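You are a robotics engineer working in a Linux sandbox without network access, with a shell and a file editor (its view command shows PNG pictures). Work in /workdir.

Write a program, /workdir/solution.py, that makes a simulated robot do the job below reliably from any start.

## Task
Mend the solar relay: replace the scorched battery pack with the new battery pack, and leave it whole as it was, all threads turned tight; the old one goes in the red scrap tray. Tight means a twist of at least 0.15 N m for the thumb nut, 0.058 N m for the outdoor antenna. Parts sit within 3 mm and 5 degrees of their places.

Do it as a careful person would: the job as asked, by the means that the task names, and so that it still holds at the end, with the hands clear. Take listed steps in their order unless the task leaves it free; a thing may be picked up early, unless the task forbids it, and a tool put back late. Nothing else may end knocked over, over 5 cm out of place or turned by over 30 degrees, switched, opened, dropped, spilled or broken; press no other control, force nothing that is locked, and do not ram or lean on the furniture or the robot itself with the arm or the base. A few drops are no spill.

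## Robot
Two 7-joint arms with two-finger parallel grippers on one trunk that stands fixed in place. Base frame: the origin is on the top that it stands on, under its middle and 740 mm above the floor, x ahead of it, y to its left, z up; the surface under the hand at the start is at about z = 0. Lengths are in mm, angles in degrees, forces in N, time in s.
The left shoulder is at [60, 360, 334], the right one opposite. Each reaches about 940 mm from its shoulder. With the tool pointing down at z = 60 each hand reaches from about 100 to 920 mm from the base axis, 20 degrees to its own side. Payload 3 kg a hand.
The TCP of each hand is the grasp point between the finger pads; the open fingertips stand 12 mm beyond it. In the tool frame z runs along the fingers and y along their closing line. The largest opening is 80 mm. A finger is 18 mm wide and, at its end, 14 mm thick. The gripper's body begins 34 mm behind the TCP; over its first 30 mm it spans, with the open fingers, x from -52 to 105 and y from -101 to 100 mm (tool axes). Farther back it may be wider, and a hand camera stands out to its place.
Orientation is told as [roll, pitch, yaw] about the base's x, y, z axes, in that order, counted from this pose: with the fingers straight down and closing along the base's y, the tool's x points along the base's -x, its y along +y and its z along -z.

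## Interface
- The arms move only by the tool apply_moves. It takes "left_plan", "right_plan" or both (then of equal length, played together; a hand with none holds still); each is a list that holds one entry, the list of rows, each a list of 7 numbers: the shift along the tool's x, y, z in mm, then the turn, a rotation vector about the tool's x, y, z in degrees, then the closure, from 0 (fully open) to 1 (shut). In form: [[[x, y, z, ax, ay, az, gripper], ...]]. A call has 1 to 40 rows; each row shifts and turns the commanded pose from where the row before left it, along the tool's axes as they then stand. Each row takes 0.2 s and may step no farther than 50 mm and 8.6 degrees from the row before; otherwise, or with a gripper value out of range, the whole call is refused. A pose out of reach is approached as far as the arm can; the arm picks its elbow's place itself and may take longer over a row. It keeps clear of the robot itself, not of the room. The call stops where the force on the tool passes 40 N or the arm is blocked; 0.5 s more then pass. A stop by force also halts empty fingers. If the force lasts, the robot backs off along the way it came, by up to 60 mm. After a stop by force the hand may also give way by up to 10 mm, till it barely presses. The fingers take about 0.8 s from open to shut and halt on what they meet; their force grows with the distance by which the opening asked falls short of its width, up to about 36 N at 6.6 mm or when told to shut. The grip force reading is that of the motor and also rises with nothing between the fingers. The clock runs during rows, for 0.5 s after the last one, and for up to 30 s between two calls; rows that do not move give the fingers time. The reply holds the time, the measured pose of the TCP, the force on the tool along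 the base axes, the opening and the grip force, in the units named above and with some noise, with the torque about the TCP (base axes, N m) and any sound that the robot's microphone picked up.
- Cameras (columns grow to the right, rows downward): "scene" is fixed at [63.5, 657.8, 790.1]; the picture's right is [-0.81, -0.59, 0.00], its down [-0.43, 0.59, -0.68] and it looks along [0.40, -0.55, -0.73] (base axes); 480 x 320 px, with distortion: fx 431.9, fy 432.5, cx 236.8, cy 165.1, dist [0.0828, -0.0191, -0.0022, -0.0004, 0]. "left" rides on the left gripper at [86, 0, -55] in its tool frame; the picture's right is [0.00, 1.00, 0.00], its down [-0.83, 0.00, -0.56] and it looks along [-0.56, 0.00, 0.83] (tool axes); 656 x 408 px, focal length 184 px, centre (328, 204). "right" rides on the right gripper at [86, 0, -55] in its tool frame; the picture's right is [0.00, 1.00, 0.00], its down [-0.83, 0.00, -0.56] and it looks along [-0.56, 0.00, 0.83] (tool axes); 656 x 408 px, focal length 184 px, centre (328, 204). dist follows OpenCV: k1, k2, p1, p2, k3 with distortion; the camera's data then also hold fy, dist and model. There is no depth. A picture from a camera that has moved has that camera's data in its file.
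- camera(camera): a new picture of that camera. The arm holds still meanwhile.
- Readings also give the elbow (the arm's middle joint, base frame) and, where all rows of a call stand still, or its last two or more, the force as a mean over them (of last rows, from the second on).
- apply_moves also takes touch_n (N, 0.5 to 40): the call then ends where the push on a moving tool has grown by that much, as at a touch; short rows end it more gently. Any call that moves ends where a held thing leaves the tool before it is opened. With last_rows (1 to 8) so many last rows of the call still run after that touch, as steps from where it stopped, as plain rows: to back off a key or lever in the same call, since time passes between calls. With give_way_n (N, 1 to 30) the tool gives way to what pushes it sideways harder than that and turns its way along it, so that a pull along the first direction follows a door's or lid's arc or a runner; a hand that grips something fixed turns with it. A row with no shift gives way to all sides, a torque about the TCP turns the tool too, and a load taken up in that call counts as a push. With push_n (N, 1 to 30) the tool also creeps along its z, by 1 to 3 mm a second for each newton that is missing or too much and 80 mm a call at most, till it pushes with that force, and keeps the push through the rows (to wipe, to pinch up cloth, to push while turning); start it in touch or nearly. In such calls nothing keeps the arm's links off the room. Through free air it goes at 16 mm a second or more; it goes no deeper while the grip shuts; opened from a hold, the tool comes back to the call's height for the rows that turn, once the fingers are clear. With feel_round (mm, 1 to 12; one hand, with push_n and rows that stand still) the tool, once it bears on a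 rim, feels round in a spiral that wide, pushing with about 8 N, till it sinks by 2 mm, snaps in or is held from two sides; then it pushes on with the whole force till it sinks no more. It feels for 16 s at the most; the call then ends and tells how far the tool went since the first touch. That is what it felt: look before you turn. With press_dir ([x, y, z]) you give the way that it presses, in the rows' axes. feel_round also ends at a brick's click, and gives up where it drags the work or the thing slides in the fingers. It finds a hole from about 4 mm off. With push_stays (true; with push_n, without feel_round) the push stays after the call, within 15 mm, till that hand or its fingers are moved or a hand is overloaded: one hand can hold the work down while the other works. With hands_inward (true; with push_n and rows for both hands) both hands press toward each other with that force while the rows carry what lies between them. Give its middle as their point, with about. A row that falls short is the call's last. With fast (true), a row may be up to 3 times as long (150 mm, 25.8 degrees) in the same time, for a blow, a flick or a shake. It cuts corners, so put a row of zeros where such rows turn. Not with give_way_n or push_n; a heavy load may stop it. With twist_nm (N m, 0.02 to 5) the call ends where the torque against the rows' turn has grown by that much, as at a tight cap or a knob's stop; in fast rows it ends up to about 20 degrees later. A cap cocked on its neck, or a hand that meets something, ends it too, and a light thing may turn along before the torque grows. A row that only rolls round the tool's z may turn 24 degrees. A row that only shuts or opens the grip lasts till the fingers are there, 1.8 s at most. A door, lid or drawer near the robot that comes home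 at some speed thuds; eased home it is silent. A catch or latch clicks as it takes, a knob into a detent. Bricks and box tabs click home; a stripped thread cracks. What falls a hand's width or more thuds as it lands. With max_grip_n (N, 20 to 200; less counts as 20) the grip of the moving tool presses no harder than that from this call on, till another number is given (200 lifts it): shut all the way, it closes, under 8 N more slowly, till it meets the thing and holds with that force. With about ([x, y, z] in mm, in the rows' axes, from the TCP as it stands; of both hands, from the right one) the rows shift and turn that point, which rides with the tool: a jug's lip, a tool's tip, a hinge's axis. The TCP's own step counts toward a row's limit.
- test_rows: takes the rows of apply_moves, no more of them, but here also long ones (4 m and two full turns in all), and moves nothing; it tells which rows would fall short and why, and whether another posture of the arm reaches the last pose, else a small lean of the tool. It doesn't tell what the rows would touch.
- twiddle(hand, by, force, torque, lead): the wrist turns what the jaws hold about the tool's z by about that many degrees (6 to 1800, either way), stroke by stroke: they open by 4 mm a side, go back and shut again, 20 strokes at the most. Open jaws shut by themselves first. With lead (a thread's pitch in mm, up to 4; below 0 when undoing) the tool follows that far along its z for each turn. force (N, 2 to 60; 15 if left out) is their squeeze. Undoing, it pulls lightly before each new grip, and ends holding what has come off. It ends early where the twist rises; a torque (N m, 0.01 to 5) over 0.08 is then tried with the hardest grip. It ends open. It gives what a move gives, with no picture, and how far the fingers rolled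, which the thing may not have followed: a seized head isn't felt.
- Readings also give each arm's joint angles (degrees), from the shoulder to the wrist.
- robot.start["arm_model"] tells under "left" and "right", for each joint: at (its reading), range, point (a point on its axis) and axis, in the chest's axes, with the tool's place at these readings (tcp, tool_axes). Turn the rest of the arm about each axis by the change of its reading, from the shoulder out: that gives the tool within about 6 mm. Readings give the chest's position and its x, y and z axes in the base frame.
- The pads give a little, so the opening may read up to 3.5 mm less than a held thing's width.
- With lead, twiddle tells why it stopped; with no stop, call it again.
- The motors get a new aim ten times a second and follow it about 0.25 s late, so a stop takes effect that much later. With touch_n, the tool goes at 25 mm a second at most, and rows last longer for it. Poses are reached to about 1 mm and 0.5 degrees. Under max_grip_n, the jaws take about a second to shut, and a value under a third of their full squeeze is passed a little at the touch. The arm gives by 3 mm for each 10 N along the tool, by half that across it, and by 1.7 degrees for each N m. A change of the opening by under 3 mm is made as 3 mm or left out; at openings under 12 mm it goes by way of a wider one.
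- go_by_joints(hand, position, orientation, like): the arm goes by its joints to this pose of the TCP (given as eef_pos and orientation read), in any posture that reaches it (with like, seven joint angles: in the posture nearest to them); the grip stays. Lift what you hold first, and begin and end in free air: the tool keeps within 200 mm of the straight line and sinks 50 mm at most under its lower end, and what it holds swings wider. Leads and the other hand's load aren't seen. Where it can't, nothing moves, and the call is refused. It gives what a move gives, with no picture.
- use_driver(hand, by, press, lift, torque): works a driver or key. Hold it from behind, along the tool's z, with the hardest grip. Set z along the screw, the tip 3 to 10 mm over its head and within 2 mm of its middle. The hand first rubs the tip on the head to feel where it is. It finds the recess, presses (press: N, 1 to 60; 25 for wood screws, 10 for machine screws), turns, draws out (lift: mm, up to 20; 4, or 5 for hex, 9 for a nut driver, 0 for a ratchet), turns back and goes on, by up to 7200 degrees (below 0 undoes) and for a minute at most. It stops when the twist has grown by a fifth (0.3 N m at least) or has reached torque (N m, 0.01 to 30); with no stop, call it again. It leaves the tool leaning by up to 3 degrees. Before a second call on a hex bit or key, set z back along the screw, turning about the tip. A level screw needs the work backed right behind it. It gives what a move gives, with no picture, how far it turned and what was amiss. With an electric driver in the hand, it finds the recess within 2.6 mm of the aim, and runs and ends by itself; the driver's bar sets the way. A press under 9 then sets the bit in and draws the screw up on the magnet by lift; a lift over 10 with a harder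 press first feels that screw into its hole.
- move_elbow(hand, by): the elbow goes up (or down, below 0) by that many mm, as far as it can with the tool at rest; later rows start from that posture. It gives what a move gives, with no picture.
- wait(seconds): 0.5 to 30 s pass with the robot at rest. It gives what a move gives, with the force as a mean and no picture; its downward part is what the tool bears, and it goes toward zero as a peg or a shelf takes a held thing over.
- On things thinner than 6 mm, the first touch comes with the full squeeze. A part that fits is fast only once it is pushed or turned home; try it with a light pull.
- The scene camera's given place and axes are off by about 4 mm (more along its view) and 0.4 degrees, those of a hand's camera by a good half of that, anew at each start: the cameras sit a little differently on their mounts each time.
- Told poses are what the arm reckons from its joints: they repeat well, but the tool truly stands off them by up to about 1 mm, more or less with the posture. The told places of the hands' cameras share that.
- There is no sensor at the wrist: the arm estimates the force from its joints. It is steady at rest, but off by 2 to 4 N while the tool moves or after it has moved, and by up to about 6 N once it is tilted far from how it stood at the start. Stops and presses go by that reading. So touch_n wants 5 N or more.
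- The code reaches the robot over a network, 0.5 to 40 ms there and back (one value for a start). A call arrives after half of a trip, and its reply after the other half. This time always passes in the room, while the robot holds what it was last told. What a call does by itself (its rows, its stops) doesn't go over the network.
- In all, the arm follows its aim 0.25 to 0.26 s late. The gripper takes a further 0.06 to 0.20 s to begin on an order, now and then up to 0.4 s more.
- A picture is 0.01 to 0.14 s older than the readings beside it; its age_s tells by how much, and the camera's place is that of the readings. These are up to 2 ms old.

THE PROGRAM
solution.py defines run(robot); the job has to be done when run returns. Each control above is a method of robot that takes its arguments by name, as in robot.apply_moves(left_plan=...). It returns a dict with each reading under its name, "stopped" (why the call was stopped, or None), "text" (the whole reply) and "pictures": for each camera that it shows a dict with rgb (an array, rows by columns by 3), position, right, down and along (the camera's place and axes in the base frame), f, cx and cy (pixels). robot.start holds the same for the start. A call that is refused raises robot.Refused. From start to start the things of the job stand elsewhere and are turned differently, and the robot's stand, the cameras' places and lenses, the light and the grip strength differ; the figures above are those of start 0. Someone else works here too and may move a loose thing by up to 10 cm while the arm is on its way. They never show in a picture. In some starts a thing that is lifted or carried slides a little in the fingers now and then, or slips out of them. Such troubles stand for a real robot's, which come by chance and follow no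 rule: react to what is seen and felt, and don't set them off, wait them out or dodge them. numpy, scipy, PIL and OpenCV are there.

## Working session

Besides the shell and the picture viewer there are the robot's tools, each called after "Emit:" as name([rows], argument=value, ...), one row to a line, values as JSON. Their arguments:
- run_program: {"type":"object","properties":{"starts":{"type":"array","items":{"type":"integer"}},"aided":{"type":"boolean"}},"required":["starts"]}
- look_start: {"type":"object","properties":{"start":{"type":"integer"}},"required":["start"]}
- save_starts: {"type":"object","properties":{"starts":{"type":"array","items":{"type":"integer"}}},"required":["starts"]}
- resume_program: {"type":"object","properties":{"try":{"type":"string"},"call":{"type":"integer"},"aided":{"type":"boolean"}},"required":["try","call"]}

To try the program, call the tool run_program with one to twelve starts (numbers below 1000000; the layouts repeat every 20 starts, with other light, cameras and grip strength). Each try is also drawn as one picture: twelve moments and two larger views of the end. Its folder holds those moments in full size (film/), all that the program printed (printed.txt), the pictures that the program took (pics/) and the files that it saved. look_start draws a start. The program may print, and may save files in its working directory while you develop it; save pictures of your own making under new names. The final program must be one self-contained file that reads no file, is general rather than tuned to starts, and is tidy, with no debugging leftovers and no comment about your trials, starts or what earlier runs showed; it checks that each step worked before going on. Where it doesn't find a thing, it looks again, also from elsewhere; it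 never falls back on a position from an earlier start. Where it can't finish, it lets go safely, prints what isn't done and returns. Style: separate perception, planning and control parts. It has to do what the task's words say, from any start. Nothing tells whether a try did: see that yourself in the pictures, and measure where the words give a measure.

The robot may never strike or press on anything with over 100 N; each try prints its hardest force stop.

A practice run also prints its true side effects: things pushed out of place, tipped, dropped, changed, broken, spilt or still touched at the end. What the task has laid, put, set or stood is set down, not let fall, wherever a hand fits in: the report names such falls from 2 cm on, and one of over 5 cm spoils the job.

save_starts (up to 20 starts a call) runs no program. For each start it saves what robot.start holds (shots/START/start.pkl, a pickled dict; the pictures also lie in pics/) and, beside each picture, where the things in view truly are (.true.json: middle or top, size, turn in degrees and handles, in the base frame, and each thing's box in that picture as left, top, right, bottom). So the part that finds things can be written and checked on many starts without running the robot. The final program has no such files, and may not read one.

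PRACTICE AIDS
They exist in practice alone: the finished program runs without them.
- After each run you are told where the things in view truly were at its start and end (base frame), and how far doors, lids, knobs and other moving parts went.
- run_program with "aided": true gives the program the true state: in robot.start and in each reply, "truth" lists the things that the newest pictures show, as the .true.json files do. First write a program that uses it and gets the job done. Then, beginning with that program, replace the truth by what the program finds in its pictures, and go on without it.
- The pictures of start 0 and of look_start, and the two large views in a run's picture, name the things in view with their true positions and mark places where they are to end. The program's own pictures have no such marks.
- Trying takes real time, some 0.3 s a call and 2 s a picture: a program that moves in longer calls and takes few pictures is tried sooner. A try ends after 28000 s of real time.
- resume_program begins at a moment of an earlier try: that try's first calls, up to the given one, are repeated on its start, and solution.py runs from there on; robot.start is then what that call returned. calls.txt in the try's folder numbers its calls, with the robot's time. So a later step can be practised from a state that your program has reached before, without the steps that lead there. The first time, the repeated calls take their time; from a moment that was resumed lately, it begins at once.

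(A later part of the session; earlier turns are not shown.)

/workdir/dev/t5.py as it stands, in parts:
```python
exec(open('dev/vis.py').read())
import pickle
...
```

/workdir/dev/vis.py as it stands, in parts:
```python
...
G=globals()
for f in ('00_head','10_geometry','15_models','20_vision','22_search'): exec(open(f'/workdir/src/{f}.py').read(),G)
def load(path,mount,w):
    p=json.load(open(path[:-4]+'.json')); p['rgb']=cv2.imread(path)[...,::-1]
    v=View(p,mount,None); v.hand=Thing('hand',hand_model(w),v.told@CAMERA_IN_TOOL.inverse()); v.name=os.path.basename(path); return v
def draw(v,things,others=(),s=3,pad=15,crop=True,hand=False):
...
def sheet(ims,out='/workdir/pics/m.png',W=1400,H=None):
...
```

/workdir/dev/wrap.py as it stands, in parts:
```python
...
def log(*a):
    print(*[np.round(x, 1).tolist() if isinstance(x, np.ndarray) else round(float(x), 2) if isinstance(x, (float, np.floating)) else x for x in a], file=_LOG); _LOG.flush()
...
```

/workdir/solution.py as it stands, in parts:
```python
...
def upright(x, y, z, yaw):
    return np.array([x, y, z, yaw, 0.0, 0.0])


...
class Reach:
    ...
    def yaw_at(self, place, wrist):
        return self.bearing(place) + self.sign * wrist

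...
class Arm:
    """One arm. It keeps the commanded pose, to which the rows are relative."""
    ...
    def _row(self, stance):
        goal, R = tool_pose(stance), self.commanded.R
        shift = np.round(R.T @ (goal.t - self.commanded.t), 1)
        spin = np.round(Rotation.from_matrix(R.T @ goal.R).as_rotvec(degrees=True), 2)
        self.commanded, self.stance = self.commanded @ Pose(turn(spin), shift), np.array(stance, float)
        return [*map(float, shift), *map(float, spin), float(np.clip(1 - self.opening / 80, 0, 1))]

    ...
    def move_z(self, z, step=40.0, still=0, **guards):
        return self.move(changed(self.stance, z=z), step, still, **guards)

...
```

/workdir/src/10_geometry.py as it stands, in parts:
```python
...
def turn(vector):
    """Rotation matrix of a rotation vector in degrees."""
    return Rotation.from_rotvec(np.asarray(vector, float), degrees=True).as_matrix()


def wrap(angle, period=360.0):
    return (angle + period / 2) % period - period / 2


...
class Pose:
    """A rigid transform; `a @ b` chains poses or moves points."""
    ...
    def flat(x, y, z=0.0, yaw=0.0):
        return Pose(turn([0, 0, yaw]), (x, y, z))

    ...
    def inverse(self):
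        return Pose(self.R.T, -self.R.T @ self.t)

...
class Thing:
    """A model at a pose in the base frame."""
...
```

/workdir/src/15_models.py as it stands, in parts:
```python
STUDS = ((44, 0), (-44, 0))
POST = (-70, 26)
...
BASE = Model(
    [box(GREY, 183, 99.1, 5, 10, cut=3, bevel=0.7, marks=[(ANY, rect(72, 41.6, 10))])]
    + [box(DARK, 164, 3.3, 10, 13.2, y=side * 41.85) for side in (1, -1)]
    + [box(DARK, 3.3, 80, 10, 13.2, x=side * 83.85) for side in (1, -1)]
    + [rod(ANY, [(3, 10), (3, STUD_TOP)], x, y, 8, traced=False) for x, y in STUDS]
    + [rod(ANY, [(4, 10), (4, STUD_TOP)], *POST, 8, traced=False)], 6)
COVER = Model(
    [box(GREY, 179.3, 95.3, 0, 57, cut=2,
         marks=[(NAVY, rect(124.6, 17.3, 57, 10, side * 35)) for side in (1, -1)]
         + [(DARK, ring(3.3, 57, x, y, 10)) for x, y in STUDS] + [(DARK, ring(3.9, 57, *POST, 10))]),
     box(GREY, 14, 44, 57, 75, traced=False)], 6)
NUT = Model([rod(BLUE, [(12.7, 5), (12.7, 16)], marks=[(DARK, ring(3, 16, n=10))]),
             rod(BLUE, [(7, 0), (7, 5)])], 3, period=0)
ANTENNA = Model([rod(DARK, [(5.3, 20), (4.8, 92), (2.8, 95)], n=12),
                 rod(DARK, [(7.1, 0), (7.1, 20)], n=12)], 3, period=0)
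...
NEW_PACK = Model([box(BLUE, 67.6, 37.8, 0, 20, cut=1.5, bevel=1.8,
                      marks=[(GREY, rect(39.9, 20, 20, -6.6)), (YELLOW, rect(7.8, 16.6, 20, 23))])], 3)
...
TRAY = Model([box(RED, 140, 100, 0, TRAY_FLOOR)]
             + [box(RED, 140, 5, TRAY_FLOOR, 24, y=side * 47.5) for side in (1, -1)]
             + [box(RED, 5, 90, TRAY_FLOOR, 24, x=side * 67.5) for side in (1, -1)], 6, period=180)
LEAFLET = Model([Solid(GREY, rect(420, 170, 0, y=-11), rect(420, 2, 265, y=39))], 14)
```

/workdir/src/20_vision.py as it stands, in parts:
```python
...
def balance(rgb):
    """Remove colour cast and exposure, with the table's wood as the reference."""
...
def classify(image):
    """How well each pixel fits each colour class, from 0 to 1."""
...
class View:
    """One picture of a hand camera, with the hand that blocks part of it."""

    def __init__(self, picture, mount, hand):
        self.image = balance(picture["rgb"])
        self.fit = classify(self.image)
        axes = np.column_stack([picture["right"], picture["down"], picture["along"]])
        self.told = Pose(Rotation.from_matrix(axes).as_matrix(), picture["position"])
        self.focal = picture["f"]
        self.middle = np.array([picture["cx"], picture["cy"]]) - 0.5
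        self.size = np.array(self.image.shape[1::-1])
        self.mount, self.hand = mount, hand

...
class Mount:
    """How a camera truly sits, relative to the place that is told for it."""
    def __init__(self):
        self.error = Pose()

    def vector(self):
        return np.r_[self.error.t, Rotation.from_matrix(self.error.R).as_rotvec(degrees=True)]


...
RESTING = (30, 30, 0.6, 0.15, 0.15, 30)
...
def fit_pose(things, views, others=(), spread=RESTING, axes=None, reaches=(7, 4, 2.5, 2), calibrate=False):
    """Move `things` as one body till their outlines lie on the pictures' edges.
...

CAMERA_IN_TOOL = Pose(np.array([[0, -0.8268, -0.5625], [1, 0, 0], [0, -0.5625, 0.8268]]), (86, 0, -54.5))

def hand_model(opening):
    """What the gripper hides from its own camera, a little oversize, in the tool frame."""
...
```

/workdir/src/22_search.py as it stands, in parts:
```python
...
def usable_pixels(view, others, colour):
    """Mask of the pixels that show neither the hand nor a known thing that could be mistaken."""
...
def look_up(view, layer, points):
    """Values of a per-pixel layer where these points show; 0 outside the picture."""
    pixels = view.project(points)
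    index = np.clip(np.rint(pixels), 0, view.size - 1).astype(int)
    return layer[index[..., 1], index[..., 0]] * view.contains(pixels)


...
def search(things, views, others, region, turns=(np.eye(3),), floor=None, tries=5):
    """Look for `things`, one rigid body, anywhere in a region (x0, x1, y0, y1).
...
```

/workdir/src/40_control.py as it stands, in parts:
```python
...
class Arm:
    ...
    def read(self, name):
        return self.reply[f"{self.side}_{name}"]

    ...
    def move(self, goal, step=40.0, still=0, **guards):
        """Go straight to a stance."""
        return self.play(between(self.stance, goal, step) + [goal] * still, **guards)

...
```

```bash
cd /workdir && python3 - <<'EOF'
s=open('src/20_vision.py').read()
s=s.replace('''    def __init__(self, picture, mount, hand):
        self.image = balance(picture["rgb"])
        self.fit = classify(self.image)
        axes = np.column_stack([picture["right"], picture["down"], picture["along"]])
        self.told = Pose(Rotation.from_matrix(axes).as_matrix(), picture["position"])
''','''    def __init__(self, picture, mount, tcp, opening):
        self.image = balance(picture["rgb"])
        self.fit = classify(self.image)
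        axes = Rotation.from_matrix(np.column_stack([picture["right"], picture["down"], picture["along"]]))
        self.hand = Thing("hand", hand_model(opening), Pose(axes.as_matrix() @ CAMERA_IN_TOOL.R.T, tcp))
        self.told = self.hand.pose @ CAMERA_IN_TOOL
''').replace("self.mount, self.hand = mount, hand","self.mount = mount")
s=s.replace("CAMERA_IN_TOOL = Pose(np.array([[0, -0.8268, -0.5625], [1, 0, 0], [0, -0.5625, 0.8268]]), (86, 0, -54.5))","CAMERA_IN_TOOL = Pose(turn([0, -34.23, 0]) @ turn([0, 0, 90]), (85.7, 0, -54.2))")
open('src/20_vision.py','w').write(s)
s=open('dev/vis.py').read()
s=s.replace('''def load(path,mount,w):''','''def load(path,mount,w,tcp=None):''').replace('''v=View(p,mount,None); v.hand=Thing('hand',hand_model(w),v.told@CAMERA_IN_TOOL.inverse()); v.name''','''R=np.column_stack([p['right'],p['down'],p['along']]); v=View(p,mount,tcp if tcp is not None else (Pose(R,p['position'])@CAMERA_IN_TOOL.inverse()).t,w); v.name''')
s+='''
import pickle,time
np.set_printoptions(precision=1,suppress=True)
F=Pose.flat
def runviews(d,mounts=None):
    mounts=mounts or {'left':Mount(),'right':Mount()}
    P=pickle.load(open(d+'/pics.pkl','rb')); fs=sorted(f for f in glob.glob(d+'/pics/*.png') if not os.path.basename(f).startswith('000'))
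    vs=[]
    for p,f in zip(P,fs):
        v=load(f,mounts[p['side']],p['w'],p['pos']); v.truth=p['truth']; v.side=p['side']; v.n=p['n']; vs.append(v)
    return vs
'''
open('dev/vis.py','w').write(s)
EOF
cat > dev/t6.py <<'EOF'
exec(open('dev/vis.py').read())
print(np.round(CAMERA_IN_TOOL.R,4).tolist())
def closed(R): return [Thing('cover',COVER,R@F(0,0,10)),Thing('base',BASE,R)]+[Thing('nut',NUT,R@F(x,y,67)) for x,y in STUDS]+[Thing('a',ANTENNA,R@F(*POST,67))]
ims=[]
for s in (1,3,5,7,8,9,10,12,16,19):
    V=runviews(f'runs/021_start{s}'); vs=V[:4]
    tr={t['name']:t for v in V for t in v.truth if 'centre' in t}
    oth=[]; out=str(s)
    for name,T,reg in (('leaflet',[Thing('l',LEAFLET,Pose())],(400,850,-450,450)),('relay base',closed(Pose()),(80,650,-400,450)),('new battery pack',[Thing('n',NEW_PACK,Pose())],(50,750,-500,600)),('red scrap tray',[Thing('t',TRAY,Pose())],(50,750,-500,600))):
        t0=time.time(); f=search(T,vs,oth,reg)
        if f is None: out+=f' | {name[:5]} none'; continue
        t=tr.get(name); e=(f.pose.t[:2]-t['centre'][:2],round(wrap(f.pose.yaw-t['yaw'],T[0].model.period),1)) if t else ('?','')
        out+=f' | {name[:5]} {e[0]} {e[1]} q{f.quality:.2f} {time.time()-t0:.1f}s'
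        if f.quality>.2: oth+=f.things
    print(out,flush=True)
    if s in (7,19): ims+=[draw(v,oth,s=2,crop=False) for v in vs]
sheet(ims,H=420)
EOF
python3 dev/t6.py
```

```text
[[0.0, -0.8268, -0.5625], [1.0, 0.0, 0.0], [0.0, -0.5625, 0.8268]]
1 | leafl [-21.8  -7.4] 178.3 q0.34 0.4s | relay [ 2.1 -0.6] -3.9 q0.30 1.2s | new b [ 2.6 -1.2] -0.1 q0.27 1.8s | red s [ 1.9 -5.2] 0.2 q0.55 0.2s
3 | leafl [ 196.1 -426.2] -178.6 q0.36 0.5s | relay [-0.9 -2.7] -0.6 q0.45 2.1s | new b [-1.4  3.1] -0.1 q0.49 0.9s | red s [-2.1  0.9] 0.3 q0.68 0.2s
5 | leafl [ -0.8 -47.5] 0.1 q0.36 0.5s | relay [-1.3  1.8] 0.6 q0.48 1.3s | new b [2.5 4.7] -0.5 q0.48 0.7s | red s [-2.4  1. ] 0.1 q0.68 0.3s
7 | leafl [-24.3 -19.2] -179.6 q0.30 0.5s | relay [0.7 0.6] 0.2 q0.54 1.2s | new b [ 0.7 -1.7] -0.0 q0.33 0.8s | red s [ 0.6 -0.6] 0.3 q0.63 0.3s
8 | leafl [-23.6  34.1] -179.7 q0.27 0.4s | relay [ 1.5 -0.8] 0.1 q0.42 1.3s | new b [2.9 0.9] 0.7 q0.48 0.6s | red s [-1.3 -2.5] 0.5 q0.64 0.3s
9 | leafl [-2.1 -1.2] -0.6 q0.72 0.5s | relay [0.4 0.5] -0.3 q0.65 1.1s | new b [-1.6  1.5] -0.1 q0.68 0.8s | red s [-2.  -3.3] -0.8 q0.75 0.3s
10 | leafl [-1.2 -0.8] -0.5 q0.78 0.4s | relay [ 1.4 -0.8] -0.4 q0.65 1.2s | new b [1.  1.4] 0.5 q0.50 0.6s | red s [-0.4 -4.9] -0.4 q0.68 0.3s
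12 | leafl [205.4 371.9] 164.9 q0.07 0.5s | relay [-0.2  0.7] -0.5 q0.74 2.2s | new b [ 0.4 -1.2] -0.6 q0.49 0.9s | red s [ 1.  -5.6] -0.2 q0.65 0.3s
16 | leafl [-2.6  2.5] -0.1 q0.71 0.5s | relay [ 0.3 -1. ] 0.4 q0.58 1.2s | new b [-1.5  2.1] 0.8 q0.41 0.7s | red s [1.7 0.3] 0.4 q0.61 0.3s
19 | leafl [ 285.4 -572.2] 4.7 q0.63 0.5s | relay [0.3 1.7] 0.0 q0.77 2.2s | new b [-1.4  1.5] -0.8 q0.65 0.8s | red s [ 0.1 -2.7] -0.2 q0.66 0.3s
```

View /workdir/pics/m.png

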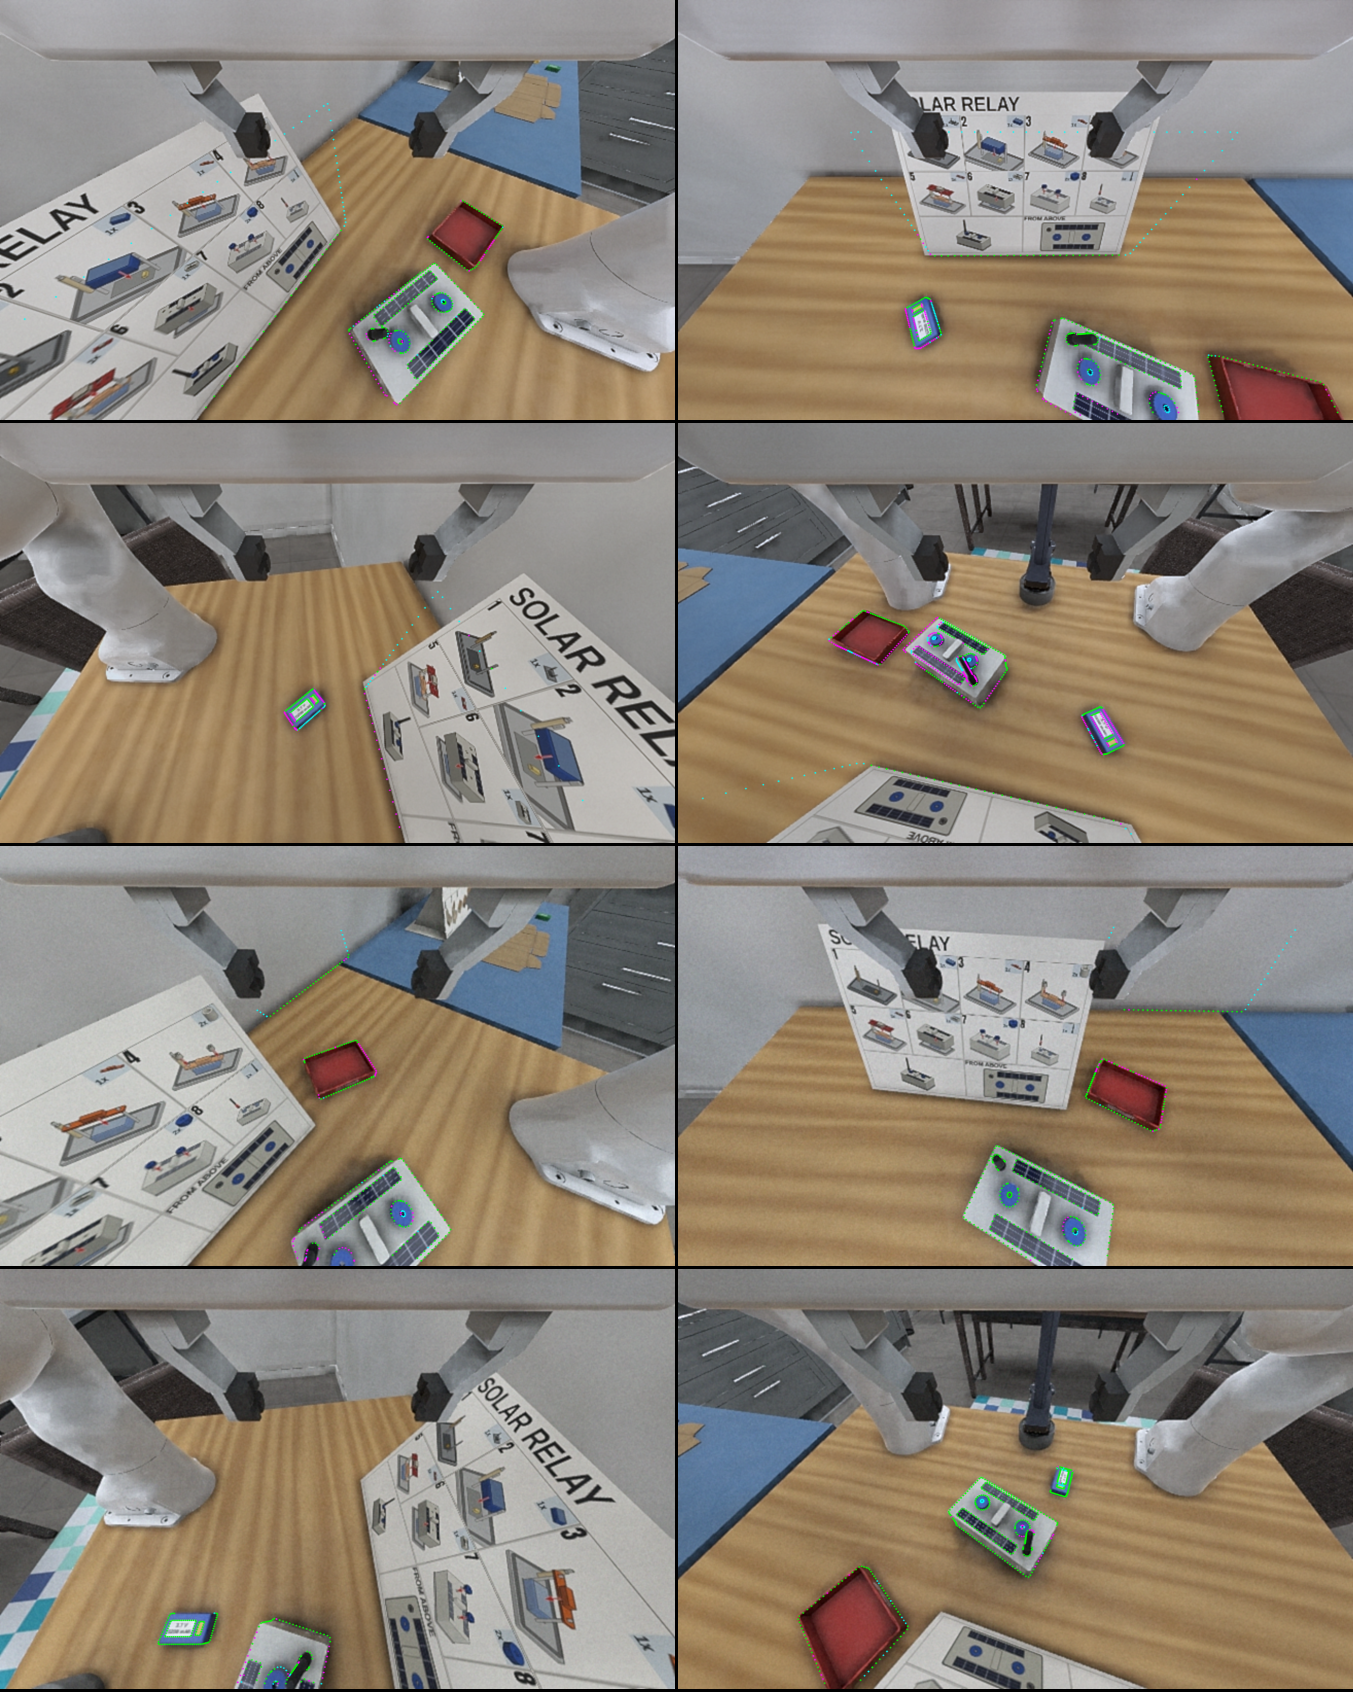

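```bash
cd /workdir && cat > src/24_table.py <<'EOF'
CELL = 4.0
CORNER = np.array([-100.0, -700.0])
CELLS = np.mgrid[:250, :375].transpose(1, 2, 0) * CELL + CORNER


def cell_values(raster, points):
    index = np.clip(np.rint((points[..., :2] - CORNER) / CELL), 0, np.array(raster.shape) - 1).astype(int)
    return raster[index[..., 0], index[..., 1]]


def bare_wood(views):
    """Raster of the table top: true where some picture shows bare wood."""
    points = np.dstack([CELLS, np.zeros(CELLS.shape[:2])])
    seen = [look_up(view, cv2.blur(view.fit[WOOD], (3, 3)) * usable_pixels(view, [], HAND), points) for view in views]
    wood = (np.max(seen, axis=0) > 0.5).astype(np.uint8)
    return cv2.morphologyEx(wood, cv2.MORPH_OPEN, np.ones((3, 3), np.uint8)) > 0


def find_leaflet(wood, views):
    """The standing leaflet hides a strip of wood, with bare wood before it and at both ends."""
    along = np.linspace(-200, 200, 21)
    hidden = np.array([(x, y, 0) for x in along for y in (-90, -70, -40)])
    before = np.array([(x, -103, 0) for x in along])
    beside = np.array([(x, y, 0) for x in (-220, 220) for y in (-100, -90, -75)])
    places = CELLS[110:230:2, 50:300:2].reshape(-1, 2)
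    best, pose = 0.0, None
    for yaw in range(-130, -49, 2):
        share = [cell_values(wood, places[:, None] + (Pose.flat(0, 0, 0, yaw) @ points)[:, :2]).mean(1)
                 for points in (hidden, before, beside)]
        score = (1 - share[0]) ** 2 * share[1] * (0.2 + 0.8 * share[2])
        if score.max() > best:
            best, pose = score.max(), Pose.flat(*places[score.argmax()], 0, yaw)
    return Thing("leaflet", LEAFLET, pose) if best > 0.35 else None


EOF
sed -i "s/'20_vision','22_search')/'20_vision','22_search','24_table')/" dev/vis.py
cat > dev/t6.py <<'EOF'
exec(open('dev/vis.py').read())
def closed(R): return [Thing('cover',COVER,R@F(0,0,10)),Thing('base',BASE,R)]+[Thing('nut',NUT,R@F(x,y,67)) for x,y in STUDS]+[Thing('a',ANTENNA,R@F(*POST,67))]
ims=[]
for s in (1,3,5,7,8,9,10,12,16,19):
    V=runviews(f'runs/021_start{s}'); vs=V[:4]
    tr={t['name']:t for v in V for t in v.truth if 'centre' in t}
    t0=time.time(); wood=bare_wood(vs); L=find_leaflet(wood,vs); t=tr['leaflet']
    out=f"{s} leaf {L.pose.t[:2]-t['centre'][:2]} {wrap(L.pose.yaw-t['yaw']):.1f} {time.time()-t0:.1f}s"
    ims.append(np.dstack([wood*255]*3).astype(np.uint8)[::-1,::-1].copy())
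    f=search(closed(Pose()),vs,[L],(80,650,-400,450)); t=tr['relay base']
    cal=V[4:]; t0=time.time()
    g=fit_pose(f.things,cal,[L],RESTING,reaches=(7,5,4,3,2,2),calibrate=True)
    out+=f" | cal {cal[0].side} {np.round(cal[0].mount.vector(),2)} q{g.quality:.2f} e{g.edges:.2f} err {g.things[1].pose.t-(*t['centre'][:2],0)} {wrap(g.pose.yaw-t['yaw']):.1f} {time.time()-t0:.1f}s"
    print(out)
    print('     single',*[np.round(np.r_[(lambda h:(h.pose.t-g.pose.t))(h:=fit_pose(g.things,[v],[L],(30,30,.01,.01,.01,30),reaches=(3,2,2)))[:2],h.move.yaw],2).tolist() for v in cal])
    if cal[0].side=='right':
        m=cal[0].mount; a=m.vector(); g2=fit_pose(g.things,V,[L],RESTING,reaches=(3,2,2),calibrate=True); print('     all',np.round(m.vector(),2).tolist(),np.round(g2.pose.t-g.pose.t,2).tolist())
sheet(ims,W=1900)
EOF
python3 dev/t6.py
```

```text
1 leaf [-3. 18.] -1.0 0.7s | cal right [ 0.6  1.7 -8.5  0.3  0.   0. ] q0.56 e0.62 err [-1.1  3.2  4. ] 0.3 0.1s
     single [-0.08, -0.11, -0.25] [-0.48, 0.29, -0.85] [-0.2, -0.31, 0.08] [-0.15, -0.46, 0.95]
     all [0.84, 1.07, -9.54, 0.09, 0.05, -0.05] [0.23, -1.12, -0.39]
3 leaf [-4. -3.] 1.0 0.6s | cal right [-0.3  2.3  2.9  0.1  0.1  0.1] q0.85 e0.92 err [-0.2 -0.3 -0.8] -0.4 0.1s
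     single [-0.0, 0.06, 0.01] [0.0, -0.13, -0.11] [0.04, 0.1, 0.05] [-0.01, -0.03, 0.04]
     all [-0.19, 2.3, 2.66, 0.14, 0.06, 0.07] [0.08, -0.13, -0.01]
5 leaf [-1. -4.] 0.0 0.6s | cal right [-0.1  0.1  2.2 -0.2  0.1  0.1] q0.77 e0.84 err [-0.9 -0.7  1.5] -0.4 0.1s
     single [-0.17, 0.18, 0.03] [0.28, -0.08, 0.36] [0.12, 0.47, 0.12] [0.08, -0.0, -0.23]
     all [-0.06, 0.81, 3.28, 0.07, 0.08, 0.17] [0.62, 0.6, 0.06]
7 leaf [-3. -7.] 0.0 0.6s | cal left [ 1.2 -1.6 -0.7 -0.2 -0.1 -0.1] q0.84 e0.90 err [-0.4  0.4  2. ] 0.3 0.1s
     single [-0.24, -0.02, 0.0] [0.13, -0.0, -0.22] [-0.08, -0.02, -0.05] [0.09, -0.06, 0.07]
8 leaf [-1.  5.] 2.0 0.6s | cal right [ 1.6 -0.2 -0.4 -0.   0.2  0.1] q0.61 e0.67 err [0.8 1.6 2.8] -0.3 0.1s
     single [-0.01, 0.29, -0.32] [-0.01, -0.13, -0.98] [-0.04, -0.23, 0.34] [-0.07, -0.2, 0.75]
     all [1.72, 0.84, -0.71, 0.21, 0.19, -0.06] [-0.06, -0.85, -0.07]
9 leaf [ 0. -4.] -2.0 0.6s | cal left [ 0.9 -2.4 -0.7  0.2  0.  -0. ] q0.81 e0.88 err [-0.5 -0.   1.8] -0.0 0.1s
     single [-0.07, -0.03, -0.04] [0.01, 0.03, -0.03] [0.01, -0.02, 0.07] [-0.01, -0.06, 0.04]
10 leaf [3. 4.] -1.0 0.6s | cal left [-2.3  6.1 -5.9  0.3  0.   0.1] q0.80 e0.86 err [-0.1  0.   5.5] -0.2 0.1s
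     single [-0.13, 0.1, -0.04] [-0.03, -0.1, 0.2] [-0.47, 0.14, 0.12] [0.11, 0.0, -0.24]
12 leaf [-1. -4.] 1.0 0.6s | cal right [-1.1 -0.2  0.   0.   0.   0.1] q0.82 e0.88 err [-0.   0.  -0.7] -0.3 0.1s
     single [-0.08, -0.01, -0.04] [0.01, -0.0, -0.02] [-0.18, -0.12, -0.04] [0.02, -0.04, 0.08]
     all [-1.45, -0.07, -0.05, 0.04, 0.13, -0.0] [0.03, -0.06, 0.01]
16 leaf [-5. 20.] -1.0 0.7s | cal left [-0.  -1.2  0.3 -0.   0.1  0.1] q0.75 e0.80 err [-0.2 -1.9  0.6] 0.6 0.1s
     single [-0.21, 0.02, 0.18] [0.11, 0.12, 0.16] [-0.23, 0.01, -0.12] [-0.23, 0.07, -0.34]
19 leaf [-3. -2.] 0.0 0.7s | cal left [ 3.4  1.6 -4.2 -0.1 -0.  -0.1] q0.84 e0.90 err [-0.   0.4  2.5] 0.0 0.1s
     single [-0.07, 0.12, -0.11] [0.01, -0.03, -0.05] [0.01, 0.1, 0.06] [-0.02, -0.15, 0.09]
```

```bash
cd /workdir && cat > dev/t6.py <<'EOF'
exec(open('dev/vis.py').read())
def closed(R): return [Thing('base',BASE,R),Thing('cover',COVER,R@F(0,0,10))]+[Thing('nut',NUT,R@F(x,y,67)) for x,y in STUDS]+[Thing('a',ANTENNA,R@F(*POST,67))]
ims=[]
import os
for s in (1,3,5,7,8,9,10,12,16,19):
    V=runviews(f'runs/021_start{s}'); vs=V[:4]
    tr={t['name']:t for v in V for t in v.truth if 'centre' in t}; t=tr['relay base']
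    cal=V[4:]; res=[]
    for k,(dx,dy,dyaw) in enumerate(((0,0,0),(3,-2,2),(-3,3,-3))):
        cal[0].mount.error=Pose()
        g=fit_pose(closed(F(t['centre'][0]+dx,t['centre'][1]+dy,0,t['yaw']+dyaw)),cal,[],(30,30,.05,.05,.05,30),reaches=(9,7,5,4,3,2,2),calibrate=True)
        print(f"{s} cal {cal[0].side} {np.round(cal[0].mount.vector(),2).tolist()} q{g.quality:.2f} e{g.edges:.2f} err {g.pose.t-(*t['centre'][:2],0)} {wrap(g.pose.yaw-t['yaw']):.1f}")
    print('     single',*[np.round(np.r_[(lambda h:(h.pose.t-g.pose.t))(h:=fit_pose(g.things,[v],[],(30,30,.01,.01,.01,30),reaches=(3,2,2)))[:2],h.move.yaw],2).tolist() for v in cal])
    if s in (1,8): ims+=[draw(v,g.things,s=3) for v in cal]
sheet(ims,H=400,W=1700)
EOF
python3 dev/t6.py
```

```text
1 cal right [1.24, -1.09, -6.84, 0.05, -0.03, -0.06] q0.83 e0.90 err [-0.1 -0.3 -0. ] 0.1
1 cal right [1.24, -1.09, -6.84, 0.05, -0.03, -0.06] q0.83 e0.90 err [-0.1 -0.3 -0. ] 0.1
1 cal right [1.24, -1.09, -6.84, 0.05, -0.03, -0.06] q0.83 e0.90 err [-0.1 -0.3 -0. ] 0.1
     single [-0.0, -0.24, -0.09] [0.03, 0.15, 0.06] [-0.08, -0.16, 0.05] [-0.02, 0.03, -0.03]
3 cal right [-0.2, 2.47, 2.08, 0.08, 0.08, 0.07] q0.85 e0.92 err [-0.2 -0.5 -0. ] -0.4
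3 cal right [-0.21, 2.47, 2.08, 0.08, 0.08, 0.07] q0.85 e0.92 err [-0.2 -0.5 -0. ] -0.4
3 cal right [-0.21, 2.47, 2.08, 0.08, 0.08, 0.07] q0.85 e0.92 err [-0.2 -0.5 -0. ] -0.4
     single [-0.01, -0.03, 0.02] [0.03, -0.11, -0.04] [0.07, 0.14, 0.01] [-0.04, 0.01, -0.02]
5 cal right [0.03, -0.03, 4.47, 0.03, 0.08, 0.05] q0.84 e0.90 err [0.1 0.1 0. ] -0.3
5 cal right [0.03, -0.02, 4.46, 0.03, 0.08, 0.05] q0.84 e0.90 err [0.1 0.1 0. ] -0.3
5 cal right [0.03, -0.02, 4.47, 0.03, 0.08, 0.05] q0.84 e0.90 err [0.1 0.  0. ] -0.3
     single [-0.13, 0.26, -0.05] [0.02, -0.18, -0.06] [-0.14, 0.17, -0.02] [0.11, -0.08, 0.04]
7 cal left [1.35, -2.7, 0.85, -0.22, -0.08, -0.06] q0.84 e0.91 err [-0.2  0.2  0. ] 0.2
7 cal left [1.35, -2.7, 0.85, -0.22, -0.08, -0.06] q0.84 e0.91 err [-0.2  0.2  0. ] 0.2
7 cal left [1.35, -2.7, 0.85, -0.22, -0.08, -0.06] q0.84 e0.91 err [-0.2  0.2  0. ] 0.2
     single [-0.17, 0.01, 0.0] [0.11, 0.04, -0.08] [-0.11, -0.05, -0.01] [0.09, -0.03, 0.04]
8 cal right [2.46, -2.09, 1.58, -0.06, 0.06, -0.03] q0.80 e0.85 err [ 0.3 -0.8  0. ] -0.3
8 cal right [2.45, -2.09, 1.57, -0.06, 0.06, -0.03] q0.80 e0.85 err [ 0.3 -0.8  0. ] -0.3
8 cal right [2.46, -2.09, 1.58, -0.06, 0.06, -0.03] q0.79 e0.85 err [ 0.3 -0.8  0. ] -0.3
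     single [0.05, 0.03, -0.1] [-0.03, 0.06, -0.01] [-0.05, -0.13, 0.03] [0.01, -0.06, 0.08]
9 cal left [0.96, -3.51, 0.68, 0.15, 0.02, -0.01] q0.81 e0.88 err [-0.6 -0.1  0. ] -0.0
9 cal left [0.96, -3.52, 0.67, 0.15, 0.02, -0.01] q0.80 e0.87 err [-0.6 -0.1  0. ] -0.0
9 cal left [0.96, -3.5, 0.68, 0.15, 0.02, -0.01] q0.80 e0.87 err [-0.6 -0.1  0. ] -0.0
     single [-0.07, -0.02, -0.01] [0.03, 0.05, -0.0] [0.01, -0.05, 0.05] [-0.01, -0.03, 0.02]
10 cal left [-1.88, 2.18, -1.75, 0.14, -0.05, 0.03] q0.82 e0.88 err [-0.9  0.2 -0. ] -0.2
10 cal left [-1.89, 2.18, -1.75, 0.14, -0.05, 0.03] q0.82 e0.88 err [-0.9  0.2 -0. ] -0.2
10 cal left [-1.89, 2.18, -1.75, 0.14, -0.05, 0.03] q0.82 e0.88 err [-0.9  0.2 -0. ] -0.2
     single [-0.17, 0.16, 0.04] [0.06, -0.08, 0.02] [-0.3, 0.1, -0.02] [0.04, -0.05, -0.01]
12 cal right [-1.12, 0.17, -0.67, -0.01, 0.03, 0.05] q0.83 e0.90 err [ 0.1 -0.3 -0. ] -0.3
12 cal right [-1.12, 0.16, -0.67, -0.01, 0.03, 0.05] q0.83 e0.89 err [ 0.1 -0.3 -0. ] -0.3
12 cal right [-1.12, 0.16, -0.68, -0.01, 0.03, 0.05] q0.83 e0.90 err [ 0.1 -0.3 -0. ] -0.3
     single [-0.03, 0.01, 0.02] [-0.01, -0.02, -0.01] [-0.01, -0.01, -0.04] [0.01, -0.0, 0.01]
16 cal left [0.42, -1.23, 1.65, 0.08, 0.0, -0.01] q0.84 e0.90 err [ 0.3 -0.3  0. ] 0.4
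16 cal left [0.42, -1.23, 1.66, 0.07, 0.01, -0.01] q0.84 e0.90 err [ 0.3 -0.3  0. ] 0.4
16 cal left [0.42, -1.23, 1.66, 0.07, 0.01, -0.0] q0.84 e0.90 err [ 0.3 -0.3  0. ] 0.4
     single [-0.04, 0.05, 0.13] [0.02, -0.03, -0.05] [-0.09, 0.04, -0.04] [-0.0, -0.0, -0.0]
19 cal left [3.44, 0.22, -2.22, -0.13, -0.05, -0.12] q0.84 e0.90 err [-0.1  0.2 -0. ] 0.0
19 cal left [3.44, 0.22, -2.22, -0.13, -0.05, -0.12] q0.84 e0.90 err [-0.1  0.2 -0. ] 0.0
19 cal left [3.44, 0.22, -2.22, -0.13, -0.05, -0.12] q0.84 e0.90 err [-0.1  0.2 -0. ] 0.0
     single [-0.05, 0.14, -0.07] [0.02, -0.02, -0.01] [0.0, 0.07, 0.02] [-0.02, -0.11, 0.05]
```

```bash
cd /workdir && ls -lt dev | head -20 && cat dev/common.py && cat dev/e16.py && cat dev/e15.py | head -70
```

```text
total 124
-rw-r--r-- 1 agent agent 1107 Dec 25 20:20 t6.py
-rw-r--r-- 1 agent agent 2918 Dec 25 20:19 vis.py
-rw-r--r-- 1 agent agent  776 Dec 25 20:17 t5.py
-rw-r--r-- 1 agent agent  826 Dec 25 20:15 s1.py
-rw-r--r-- 1 agent agent 1980 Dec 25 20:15 wrap.py
-rw-r--r-- 1 agent agent 1526 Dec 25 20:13 t4.py
-rw-r--r-- 1 agent agent 2723 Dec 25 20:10 t3.py
-rw-r--r-- 1 agent agent 1901 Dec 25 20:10 refine.py
-rw-r--r-- 1 agent agent 2192 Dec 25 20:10 shapes.py
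-rw-r--r-- 1 agent agent  990 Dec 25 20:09 t2.py
-rw-r--r-- 1 agent agent  693 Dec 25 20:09 t1.py
-rw-r--r-- 1 agent agent  995 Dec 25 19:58 e16.py
-rw-r--r-- 1 agent agent 1482 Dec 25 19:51 e15.py
-rw-r--r-- 1 agent agent  596 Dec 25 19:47 lg.py
-rw-r--r-- 1 agent agent  953 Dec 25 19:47 e14.py
-rw-r--r-- 1 agent agent 2334 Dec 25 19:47 common.py
-rw-r--r-- 1 agent agent 3673 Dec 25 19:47 base.py
-rw-r--r-- 1 agent agent  799 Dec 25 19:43 e13.py
-rw-r--r-- 1 agent agent 1897 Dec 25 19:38 e12.py
def frame(a):
    t=a.find('relay base'); c=np.array(t['centre'][:2]); y=t['yaw']
    n=[np.array(t['centre'][:2]) for t in a.truth if t['name']=='thumb nut' and abs(t['centre'][2]-75)<2]
    cs,sn=math.cos(math.radians(y)),math.sin(math.radians(y))
    return (lambda x,yy,z: np.array([c[0]+x*cs-yy*sn,c[1]+x*sn+yy*cs,z])), y
def az(p): return math.degrees(math.atan2(p[1]+360,p[0]-60))
def stroke(a,deg,wopen,pitch,back=True,**kw):
    n=math.ceil(abs(deg)/24); dz=pitch*deg/360; go=1-wopen/80
    rows=[[0,0,0,0,0,0,1]]+[[0,0,float(d),0,0,deg/n,1] for d in np.diff(np.round(np.linspace(0,dz,n+1),1))]
    a.p=a.p+a.R[:,2]*dz
    if back:
        rows+=[[0,0,0,0,0,0,go]]+[[0,0,0,0,0,-deg/n,go]]*n; a.g=go
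    else:
        a.g=1; a.yaw-=deg; a.R=a.R@Rot.from_rotvec([0,0,deg],degrees=True).as_matrix(); rows+=a.still(2)
    a.run(rows,'stroke',**kw)
def unscrew(a,p,w,nfree,name):
    y0=az(p)-100
    a.go([p[0],p[1],p[2]+45],y0); a.grip(w); a.pic(only=[name]); a.z(p[2],step=15,touch_n=8)
    for k in range(nfree): stroke(a,-290,w,1.0,max_grip_n=30)
    a.pic(only=[name])
    a.grip(0)
    for k in range(10):
        a.roll(-58,-0.16,still=2); f0=a.fz(); z=a.p[2]
        a.z(z+2,still=2); f1=a.fz()
        if abs(f1-f0)<2.2: log('free after',nfree*290+58*(k+1)); break
        a.z(z)
        if k==4: a.grip(w); a.roll(290); a.grip(0)
    a.pic(only=[name]); a.z(a.p[2]+30,step=15); a.pic(only=[name])
def park(a,xy,yaw,z,w,zup,name):
    a.go([*xy,a.p[2]],yaw); a.z(z+8); a.z(z-6,step=2,touch_n=5); a.pic(only=[name]); a.grip(w); a.z(zup)
def tr(a,name,near=None):
    c=[t for t in a.last.get('truth',[]) if name in t['name'] and 'centre' in t]
    if near is not None: c.sort(key=lambda t: np.hypot(t['centre'][0]-near[0], t['centre'][1]-near[1]))
    return c[0] if c else None
def lt(a,name,near=None):
    t=tr(a,name,near); log('     T',name,None if t is None else (t['centre'],t['yaw'],t['tilt']))
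def live(a):
    a.truth=a.last['truth']; return frame(a)
def pick(a,name,near,yaw,zg,w,zup):
    a.go([near[0],near[1],110],yaw); a.grip(w); a.pic(); t=tr(a,name,near) or a.find(name,near); c=t['centre']
    if 'nut' not in name and 'sleeve' not in name and 'antenna' not in name: yaw=(t['yaw']-yaw+45)%90-45+yaw
    a.go([c[0],c[1],zg+25],yaw); a.z(zg,step=12,touch_n=8); a.grip(0,max_grip_n=200); a.z(zup); a.pic()
def rel(a,name,p):
    n=tr(a,name,p); r=tr(a,'relay base')
    log('   REL',name,(n['yaw']-r['yaw']+180)%360-180,'relay',r['centre'][:2],r['yaw'], a.last['clock'], [x for x in a.last['text'].split('\n') if 'roll' in x or 'stopped' in x or 'heard' in x])
def run(robot):
    L = Arm(robot,'left'); a = Arm(robot,'right')
    L.go([280,670,380],50)
    a.go([400,0,300],20,still=2); a.pic(); F,y=frame(a)
    for loc,w,name,tws in (((-70,26,138),19,'antenna',(0.07,0.09,0.09,0.12)),((44,0,82),32,'nut',(0.18,0.2,0.2,0.25))):
        F,y=live(a); p=F(*loc); y0=az(p)+50
        a.go([p[0],p[1],190],y0); a.grip(w); a.pic(); a.z(p[2],step=15,touch_n=8)
        for tw in tws:
            F,y=live(a); p=F(*loc); a.go(p,y0)
            a.grip(0,max_grip_n=200); a.roll(-120,-0.3); a.grip(w); rel(a,name,p)
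            a.last=robot.twiddle(hand='right',by=240,force=15,torque=tw,lead=1); a.show('twiddle'); a.sync(); a.g=1-a.get('grip_width')/80; rel(a,name,p)
            a.grip(w)
        a.z(200)
def tz(a,n=3):
    v=[]
    for k in range(n):
        a.last=a.r.wait(seconds=0.5); v.append(a.get('wrist_torque')[2])
    log('   tz',v); return np.mean(v)
def run(robot):
    L = Arm(robot,'left'); a = Arm(robot,'right')
    L.go([280,670,380],50)
    a.go([400,0,300],20,still=2); a.pic(); F,y=frame(a)
    for loc,w,name,nf,tw in (((-70,26,138),19,'antenna',4,0.07),((44,0,82),32,'nut',8,0.2)):
        F,y=live(a); p=F(*loc); y0=az(p)-100
        a.go([p[0],p[1],190],y0); a.grip(w); a.pic(); a.z(p[2],step=15,touch_n=8)
        for k in range(nf): stroke(a,-290,w,1.0,max_grip_n=30); lt(a,name,p)
        stroke(a,-290,w,1.0,back=False); lt(a,name,p)
        z=a.p[2]
        for d in (3,6,10,20): a.z(z+d,still=2); lt(a,name,p)
        F,y=live(a); p=F(*loc); y0=az(p)+190
        a.go([p[0],p[1],a.p[2]],y0,still=2); lt(a,name,p)
        a.z(loc[2]+14); a.z(loc[2]-2,step=2,touch_n=5); lt(a,name,p); a.pic()
        for k in range(nf+2):
            stroke(a,290,w,1.0 if k<nf else 0,max_grip_n=20); lt(a,name,p); lt(a,'relay base')
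        for k in range(3):
            a.grip(0,max_grip_n=200); t0=tz(a); a.roll(25,step=8,still=2); t1=tz(a); a.grip(w); t2=tz(a); log('   TWIST',round(t1-t0,3),round(t1-t2,3)); lt(a,name,p); lt(a,'relay base')
        for k in range(2):
            a.last=robot.twiddle(hand='right',by=60,force=15,torque=tw,lead=1); a.show('twiddle'); a.sync(); a.g=1-a.get('grip_width')/80; lt(a,name,p); lt(a,'relay base')
        a.grip(w); a.z(200)
```

```bash
cd /workdir && python3 - <<'EOF'
import json,numpy as np
for s in range(20):
    tr={}
    for c in ('scene','left','right'):
        for t in json.load(open(f'shots/{s}/pics/000_{c}.true.json'))['things']:
            if 'centre' in t: tr[t['name']]=t
    o=f'{s:2d}'
    for n in ('relay base','new battery pack','red scrap tray','leaflet'):
        t=tr.get(n)
        if not t: o+=' | ?'; continue
        c=np.array(t['centre'][:2]); o+=f" | {c[0]:.0f},{c[1]:.0f},{t['yaw']:.0f}"+(f" L{np.hypot(*(c-(60,360))):.0f} R{np.hypot(*(c-(60,-360))):.0f}" if n!='leaflet' else '')
    print(o)
EOF
```

```text
 0 | 373,83,-167 L418 R542 | 346,286,-117 L295 R706 | 397,-251,-86 L698 R354 | 614,207,-82
 1 | 227,111,-117 L300 R500 | 385,22,-90 L469 R502 | 351,-181,-125 L614 R342 | 623,146,-81
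 2 | 278,56,-132 L374 R470 | 282,228,177 L258 R629 | ? | 567,-148,-77
 3 | 186,128,-72 L264 R504 | 329,118,-13 L362 R548 | 320,-94,-58 L523 R372 | 576,55,-91
 4 | 176,68,-122 L314 R443 | 321,172,-113 L322 R593 | 511,-96,-84 L641 R523 | 620,232,-90
 5 | 333,184,-135 L325 R609 | 520,317,76 L462 R818 | 332,-108,-65 L541 R371 | 629,-72,-96
 6 | 336,65,-119 L404 R507 | 445,211,-9 L413 R689 | 367,-178,-38 L619 R357 | 598,-187,-86
 7 | 262,-135,-112 L535 R302 | 338,163,31 L341 R592 | 227,-377,-103 L756 R168 | 559,-13,-90
 8 | 386,166,-85 L379 R619 | 303,365,140 L243 R765 | 362,-110,-106 L559 R392 | 597,183,-80
 9 | 209,-123,-123 L505 R280 | 197,105,70 L289 R485 | 378,-341,-84 L770 R319 | 588,48,-90
10 | 390,-62,-175 L536 R445 | 344,131,-9 L365 R567 | 408,-223,-117 L679 R374 | 649,16,-81
11 | 349,88,-99 L397 R533 | 430,301,17 L375 R758 | 408,-233,-79 L688 R370 | 663,69,-90
12 | 280,54,-122 L377 R469 | 361,225,145 L330 R658 | 445,-264,-105 L733 R397 | 549,72,-95
13 | 279,93,-136 L345 R503 | 290,276,172 L245 R676 | 341,-278,-93 L697 R293 | 569,-28,-102
14 | 365,67,-93 L423 R525 | 432,249,156 L388 R714 | 324,-364,-79 L771 R264 | 657,-48,-96
15 | 319,29,-82 L420 R467 | 445,34,46 L504 R551 | 533,-307,-121 L818 R476 | 610,44,-92
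16 | 380,-44,-36 L515 R450 | 400,130,-150 L410 R596 | 387,-317,-94 L752 R330 | 609,32,-87
17 | 230,84,-177 L324 R475 | 349,268,113 L303 R691 | 313,-301,-90 L708 R260 | 612,149,-92
18 | 256,120,-137 L310 R518 | 419,260,-118 L373 R716 | ? | 553,-23,-102
19 | 284,-34,-114 L453 R396 | ? | 480,-237,-120 L730 R438 | 559,94,-96
```

```bash
cd /workdir && cat > dev/s2.py <<'EOF'
def run(robot):
    L,R=Arm(robot,'left'),Arm(robot,'right')
    for a in (L,R): a.move_z(max(360,a.stance[2]))
    L.move(L.reach.rest)
    for a in (R,L):
      if a is L: R.move(R.reach.rest)
      for b in (40,70):
        u=np.array([math.cos(math.radians(b)),-a.reach.sign*math.sin(math.radians(b))])
        p=a.reach.shoulder+450*u
        a.move(upright(*p,380,a.reach.yaw_at(p,-40)))
        for z in (25,130):
          for r in (265,280,295,310,330,780,795,810):
            p=a.reach.shoulder+r*u; out=''
            for w in range(-190,101,29):
                c,s=a.commanded,a.stance.copy()
                q=a.reach.shoulder+450*u
                rows=[a._row(upright(*q,380,a.reach.yaw_at(q,w))),a._row(upright(*p,z,a.reach.yaw_at(p,w)))]
                a.commanded,a.stance=c,s
                rep=robot.test_rows(**{a.side+'_plan':[rows]})
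                if r==265 and w==-190 and z==25 and b==40: log(rep.keys(),rep['text'])
                if r==330 and w==-190 and z==25 and b==40: log(rep.keys(),rep['text'])
                out+='x' if 'short' in rep['text'] and 'no row' not in rep['text'].lower() else '.'
            log(a.side,b,z,r,out)
EOF
cat src/00* src/10* src/15* src/20* src/22* src/24* src/30* src/40* dev/s2.py dev/wrap.py > solution.py
```

```text
(no output)
```

Emit:
run_program(starts=[0], aided=true)

```text
start 0: the program ran to its end; ended at 24 s after 712 calls; force stops 0; side effects: none; picture: runs/022_start0/film.png
truly, at the start (base frame, mm): relay base middle [373.0, 83.0, 38.0], turned -167.0 degrees; solar cover middle [373.0, 83.0, 47.0], turned -167.0 degrees; new battery pack middle [346.0, 286.0, 10.0], turned -117.0 degrees; thumb nut middle [416.0, 93.0, 75.0], turned -167.0 degrees; thumb nut middle [330.0, 73.0, 75.0], turned -167.0 degrees; outdoor antenna middle [447.0, 74.0, 115.0], turned -167.0 degrees; red scrap tray top [397.0, -251.0, 4.0], turned -86.0 degrees; leaflet middle [614.0, 207.0, 133.0], turned -82.0 degrees; red scrap tray middle [397.0, -251.0, 12.0], turned -86.0 degrees
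truly, at the end (base frame, mm): relay base middle [373.0, 83.0, 38.0], turned -167.0 degrees; solar cover middle [373.0, 83.0, 47.0], turned -167.0 degrees; new battery pack middle [346.0, 286.0, 10.0], turned -117.0 degrees; thumb nut middle [416.0, 93.0, 75.0], turned -167.0 degrees; thumb nut middle [330.0, 73.0, 75.0], turned -167.0 degrees; outdoor antenna middle [447.0, 74.0, 115.0], turned -167.0 degrees; red scrap tray top [397.0, -251.0, 4.0], turned -86.0 degrees; brown postal box lid flap middle [303.0, -870.0, 2.0], turned to 0.0 degrees (shut 90.0, open 0.0)
truly, parts that move: brown postal box lid flap turns from 90 (shut) to 0 (open) degrees: 0 at the start, 0 to 0 on the way, 0 at the end
```

```bash
cd /workdir && cat runs/022_start0/log.txt | cut -c1-600
```

```text
#1 ap l 0.9 523.6 417.7 359.9 | 0.0 0.0 0.0 F -0.2 -1.4 -1.2 T 0.02 w 80.0 J -7
#2 ap r 1.7 522.4 -151.8 365.6 | 0.1 0.0 -0.1 F 0.08 0.14 0.17 T -0.02 w 80.0 J 24
#3 ap l 4.1 279.5 670.7 379.7 | -0.2 0.1 50.1 F 0.7 -0.4 -1.1 T 0.0 w 80.0 J 5
#4 ap r 6.6 404.9 -70.5 380.0 | -0.1 -0.1 80.3 F -0.4 -0.1 0.5 T -0.12 w 80.0 J -42
dict_keys(['stopped', 'text', 'right hand would fall short', 'truth', 'pictures']) right hand would fall short: row 2 (row 2: joint 4 at its end (1 is at the shoulder); short by 62.0 mm and 0.0 degrees; another posture of the arm reaches the last pose)
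right 40 25 265 xx.........
right 40 25 280 ...........
right 40 25 295 ...........
right 40 25 310 ...........
dict_keys(['stopped', 'text', 'every row is in reach', 'truth', 'pictures']) every row is in reach
right 40 25 330 ...........
right 40 25 780 ...........
right 40 25 795 ...........
right 40 25 810 xxxxxxxxxxx
right 40 130 265 x..........
right 40 130 280 ...........
right 40 130 295 ...........
right 40 130 310 ...........
right 40 130 330 ...........
right 40 130 780 ...........
right 40 130 795 ...........
right 40 130 810 ..x...x....
#181 ap r 9.7 213.4 62.9 380.2 | -0.1 0.1 110.0 F 0.7 -1.9 2.4 T 0.03 w 80.0 J -46
right 70 25 265 xx.........
right 70 25 280 ...........
right 70 25 295 ...........
right 70 25 310 ...........
right 70 25 330 ...........
right 70 25 780 ...........
right 70 25 795 ...........
right 70 25 810 xxxxxxxxxxx
right 70 130 265 x..........
right 70 130 280 ...........
right 70 130 295 ...........
right 70 130 310 ...........
right 70 130 330 ...........
right 70 130 780 ...........
right 70 130 795 ...........
right 70 130 810 ......x..x.
#358 ap r 15.7 280.6 -669.8 379.8 | 0.0 0.2 -49.9 F -2.2 -0.2 1.1 T 0.0 w 80.0 J 12
#359 ap l 19.6 404.6 70.6 379.7 | -0.2 0.1 -80.0 F -0.6 -0.2 0.8 T -0.14 w 80.0 J -44
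dict_keys(['stopped', 'text', 'left hand would fall short', 'truth', 'pictures']) left hand would fall short: row 2 (row 2: joint 4 at its end (1 is at the shoulder); short by 63.0 mm and 0.0 degrees; another posture of the arm reaches the last pose)
left 40 25 265 xx.........
left 40 25 280 ...........
left 40 25 295 ...........
left 40 25 310 ...........
dict_keys(['stopped', 'text', 'every row is in reach', 'truth', 'pictures']) every row is in reach
left 40 25 330 ...........
left 40 25 780 ...........
left 40 25 795 ...........
left 40 25 810 xxxxxxxxxxx
left 40 130 265 x..........
left 40 130 280 ...........
left 40 130 295 ...........
left 40 130 310 ...........
left 40 130 330 ...........
left 40 130 780 ...........
left 40 130 795 ...........
left 40 130 810 ...........
#536 ap l 22.8 213.3 -63.1 379.8 | 0.2 0.2 -110.1 F 0.9 -0.6 -0.9 T 0.0 w 80.0 J -48
left 70 25 265 xx.........
left 70 25 280 ...........
left 70 25 295 ...........
left 70 25 310 ...........
left 70 25 330 ...........
left 70 25 780 ...........
left 70 25 795 ...........
left 70 25 810 xxxxxxxxxxx
left 70 130 265 x..........
left 70 130 280 ...........
left 70 130 295 ...........
left 70 130 310 ...........
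left 70 130 330 ...........
left 70 130 780 ...........
left 70 130 795 ...........
left 70 130 810 ...........
```

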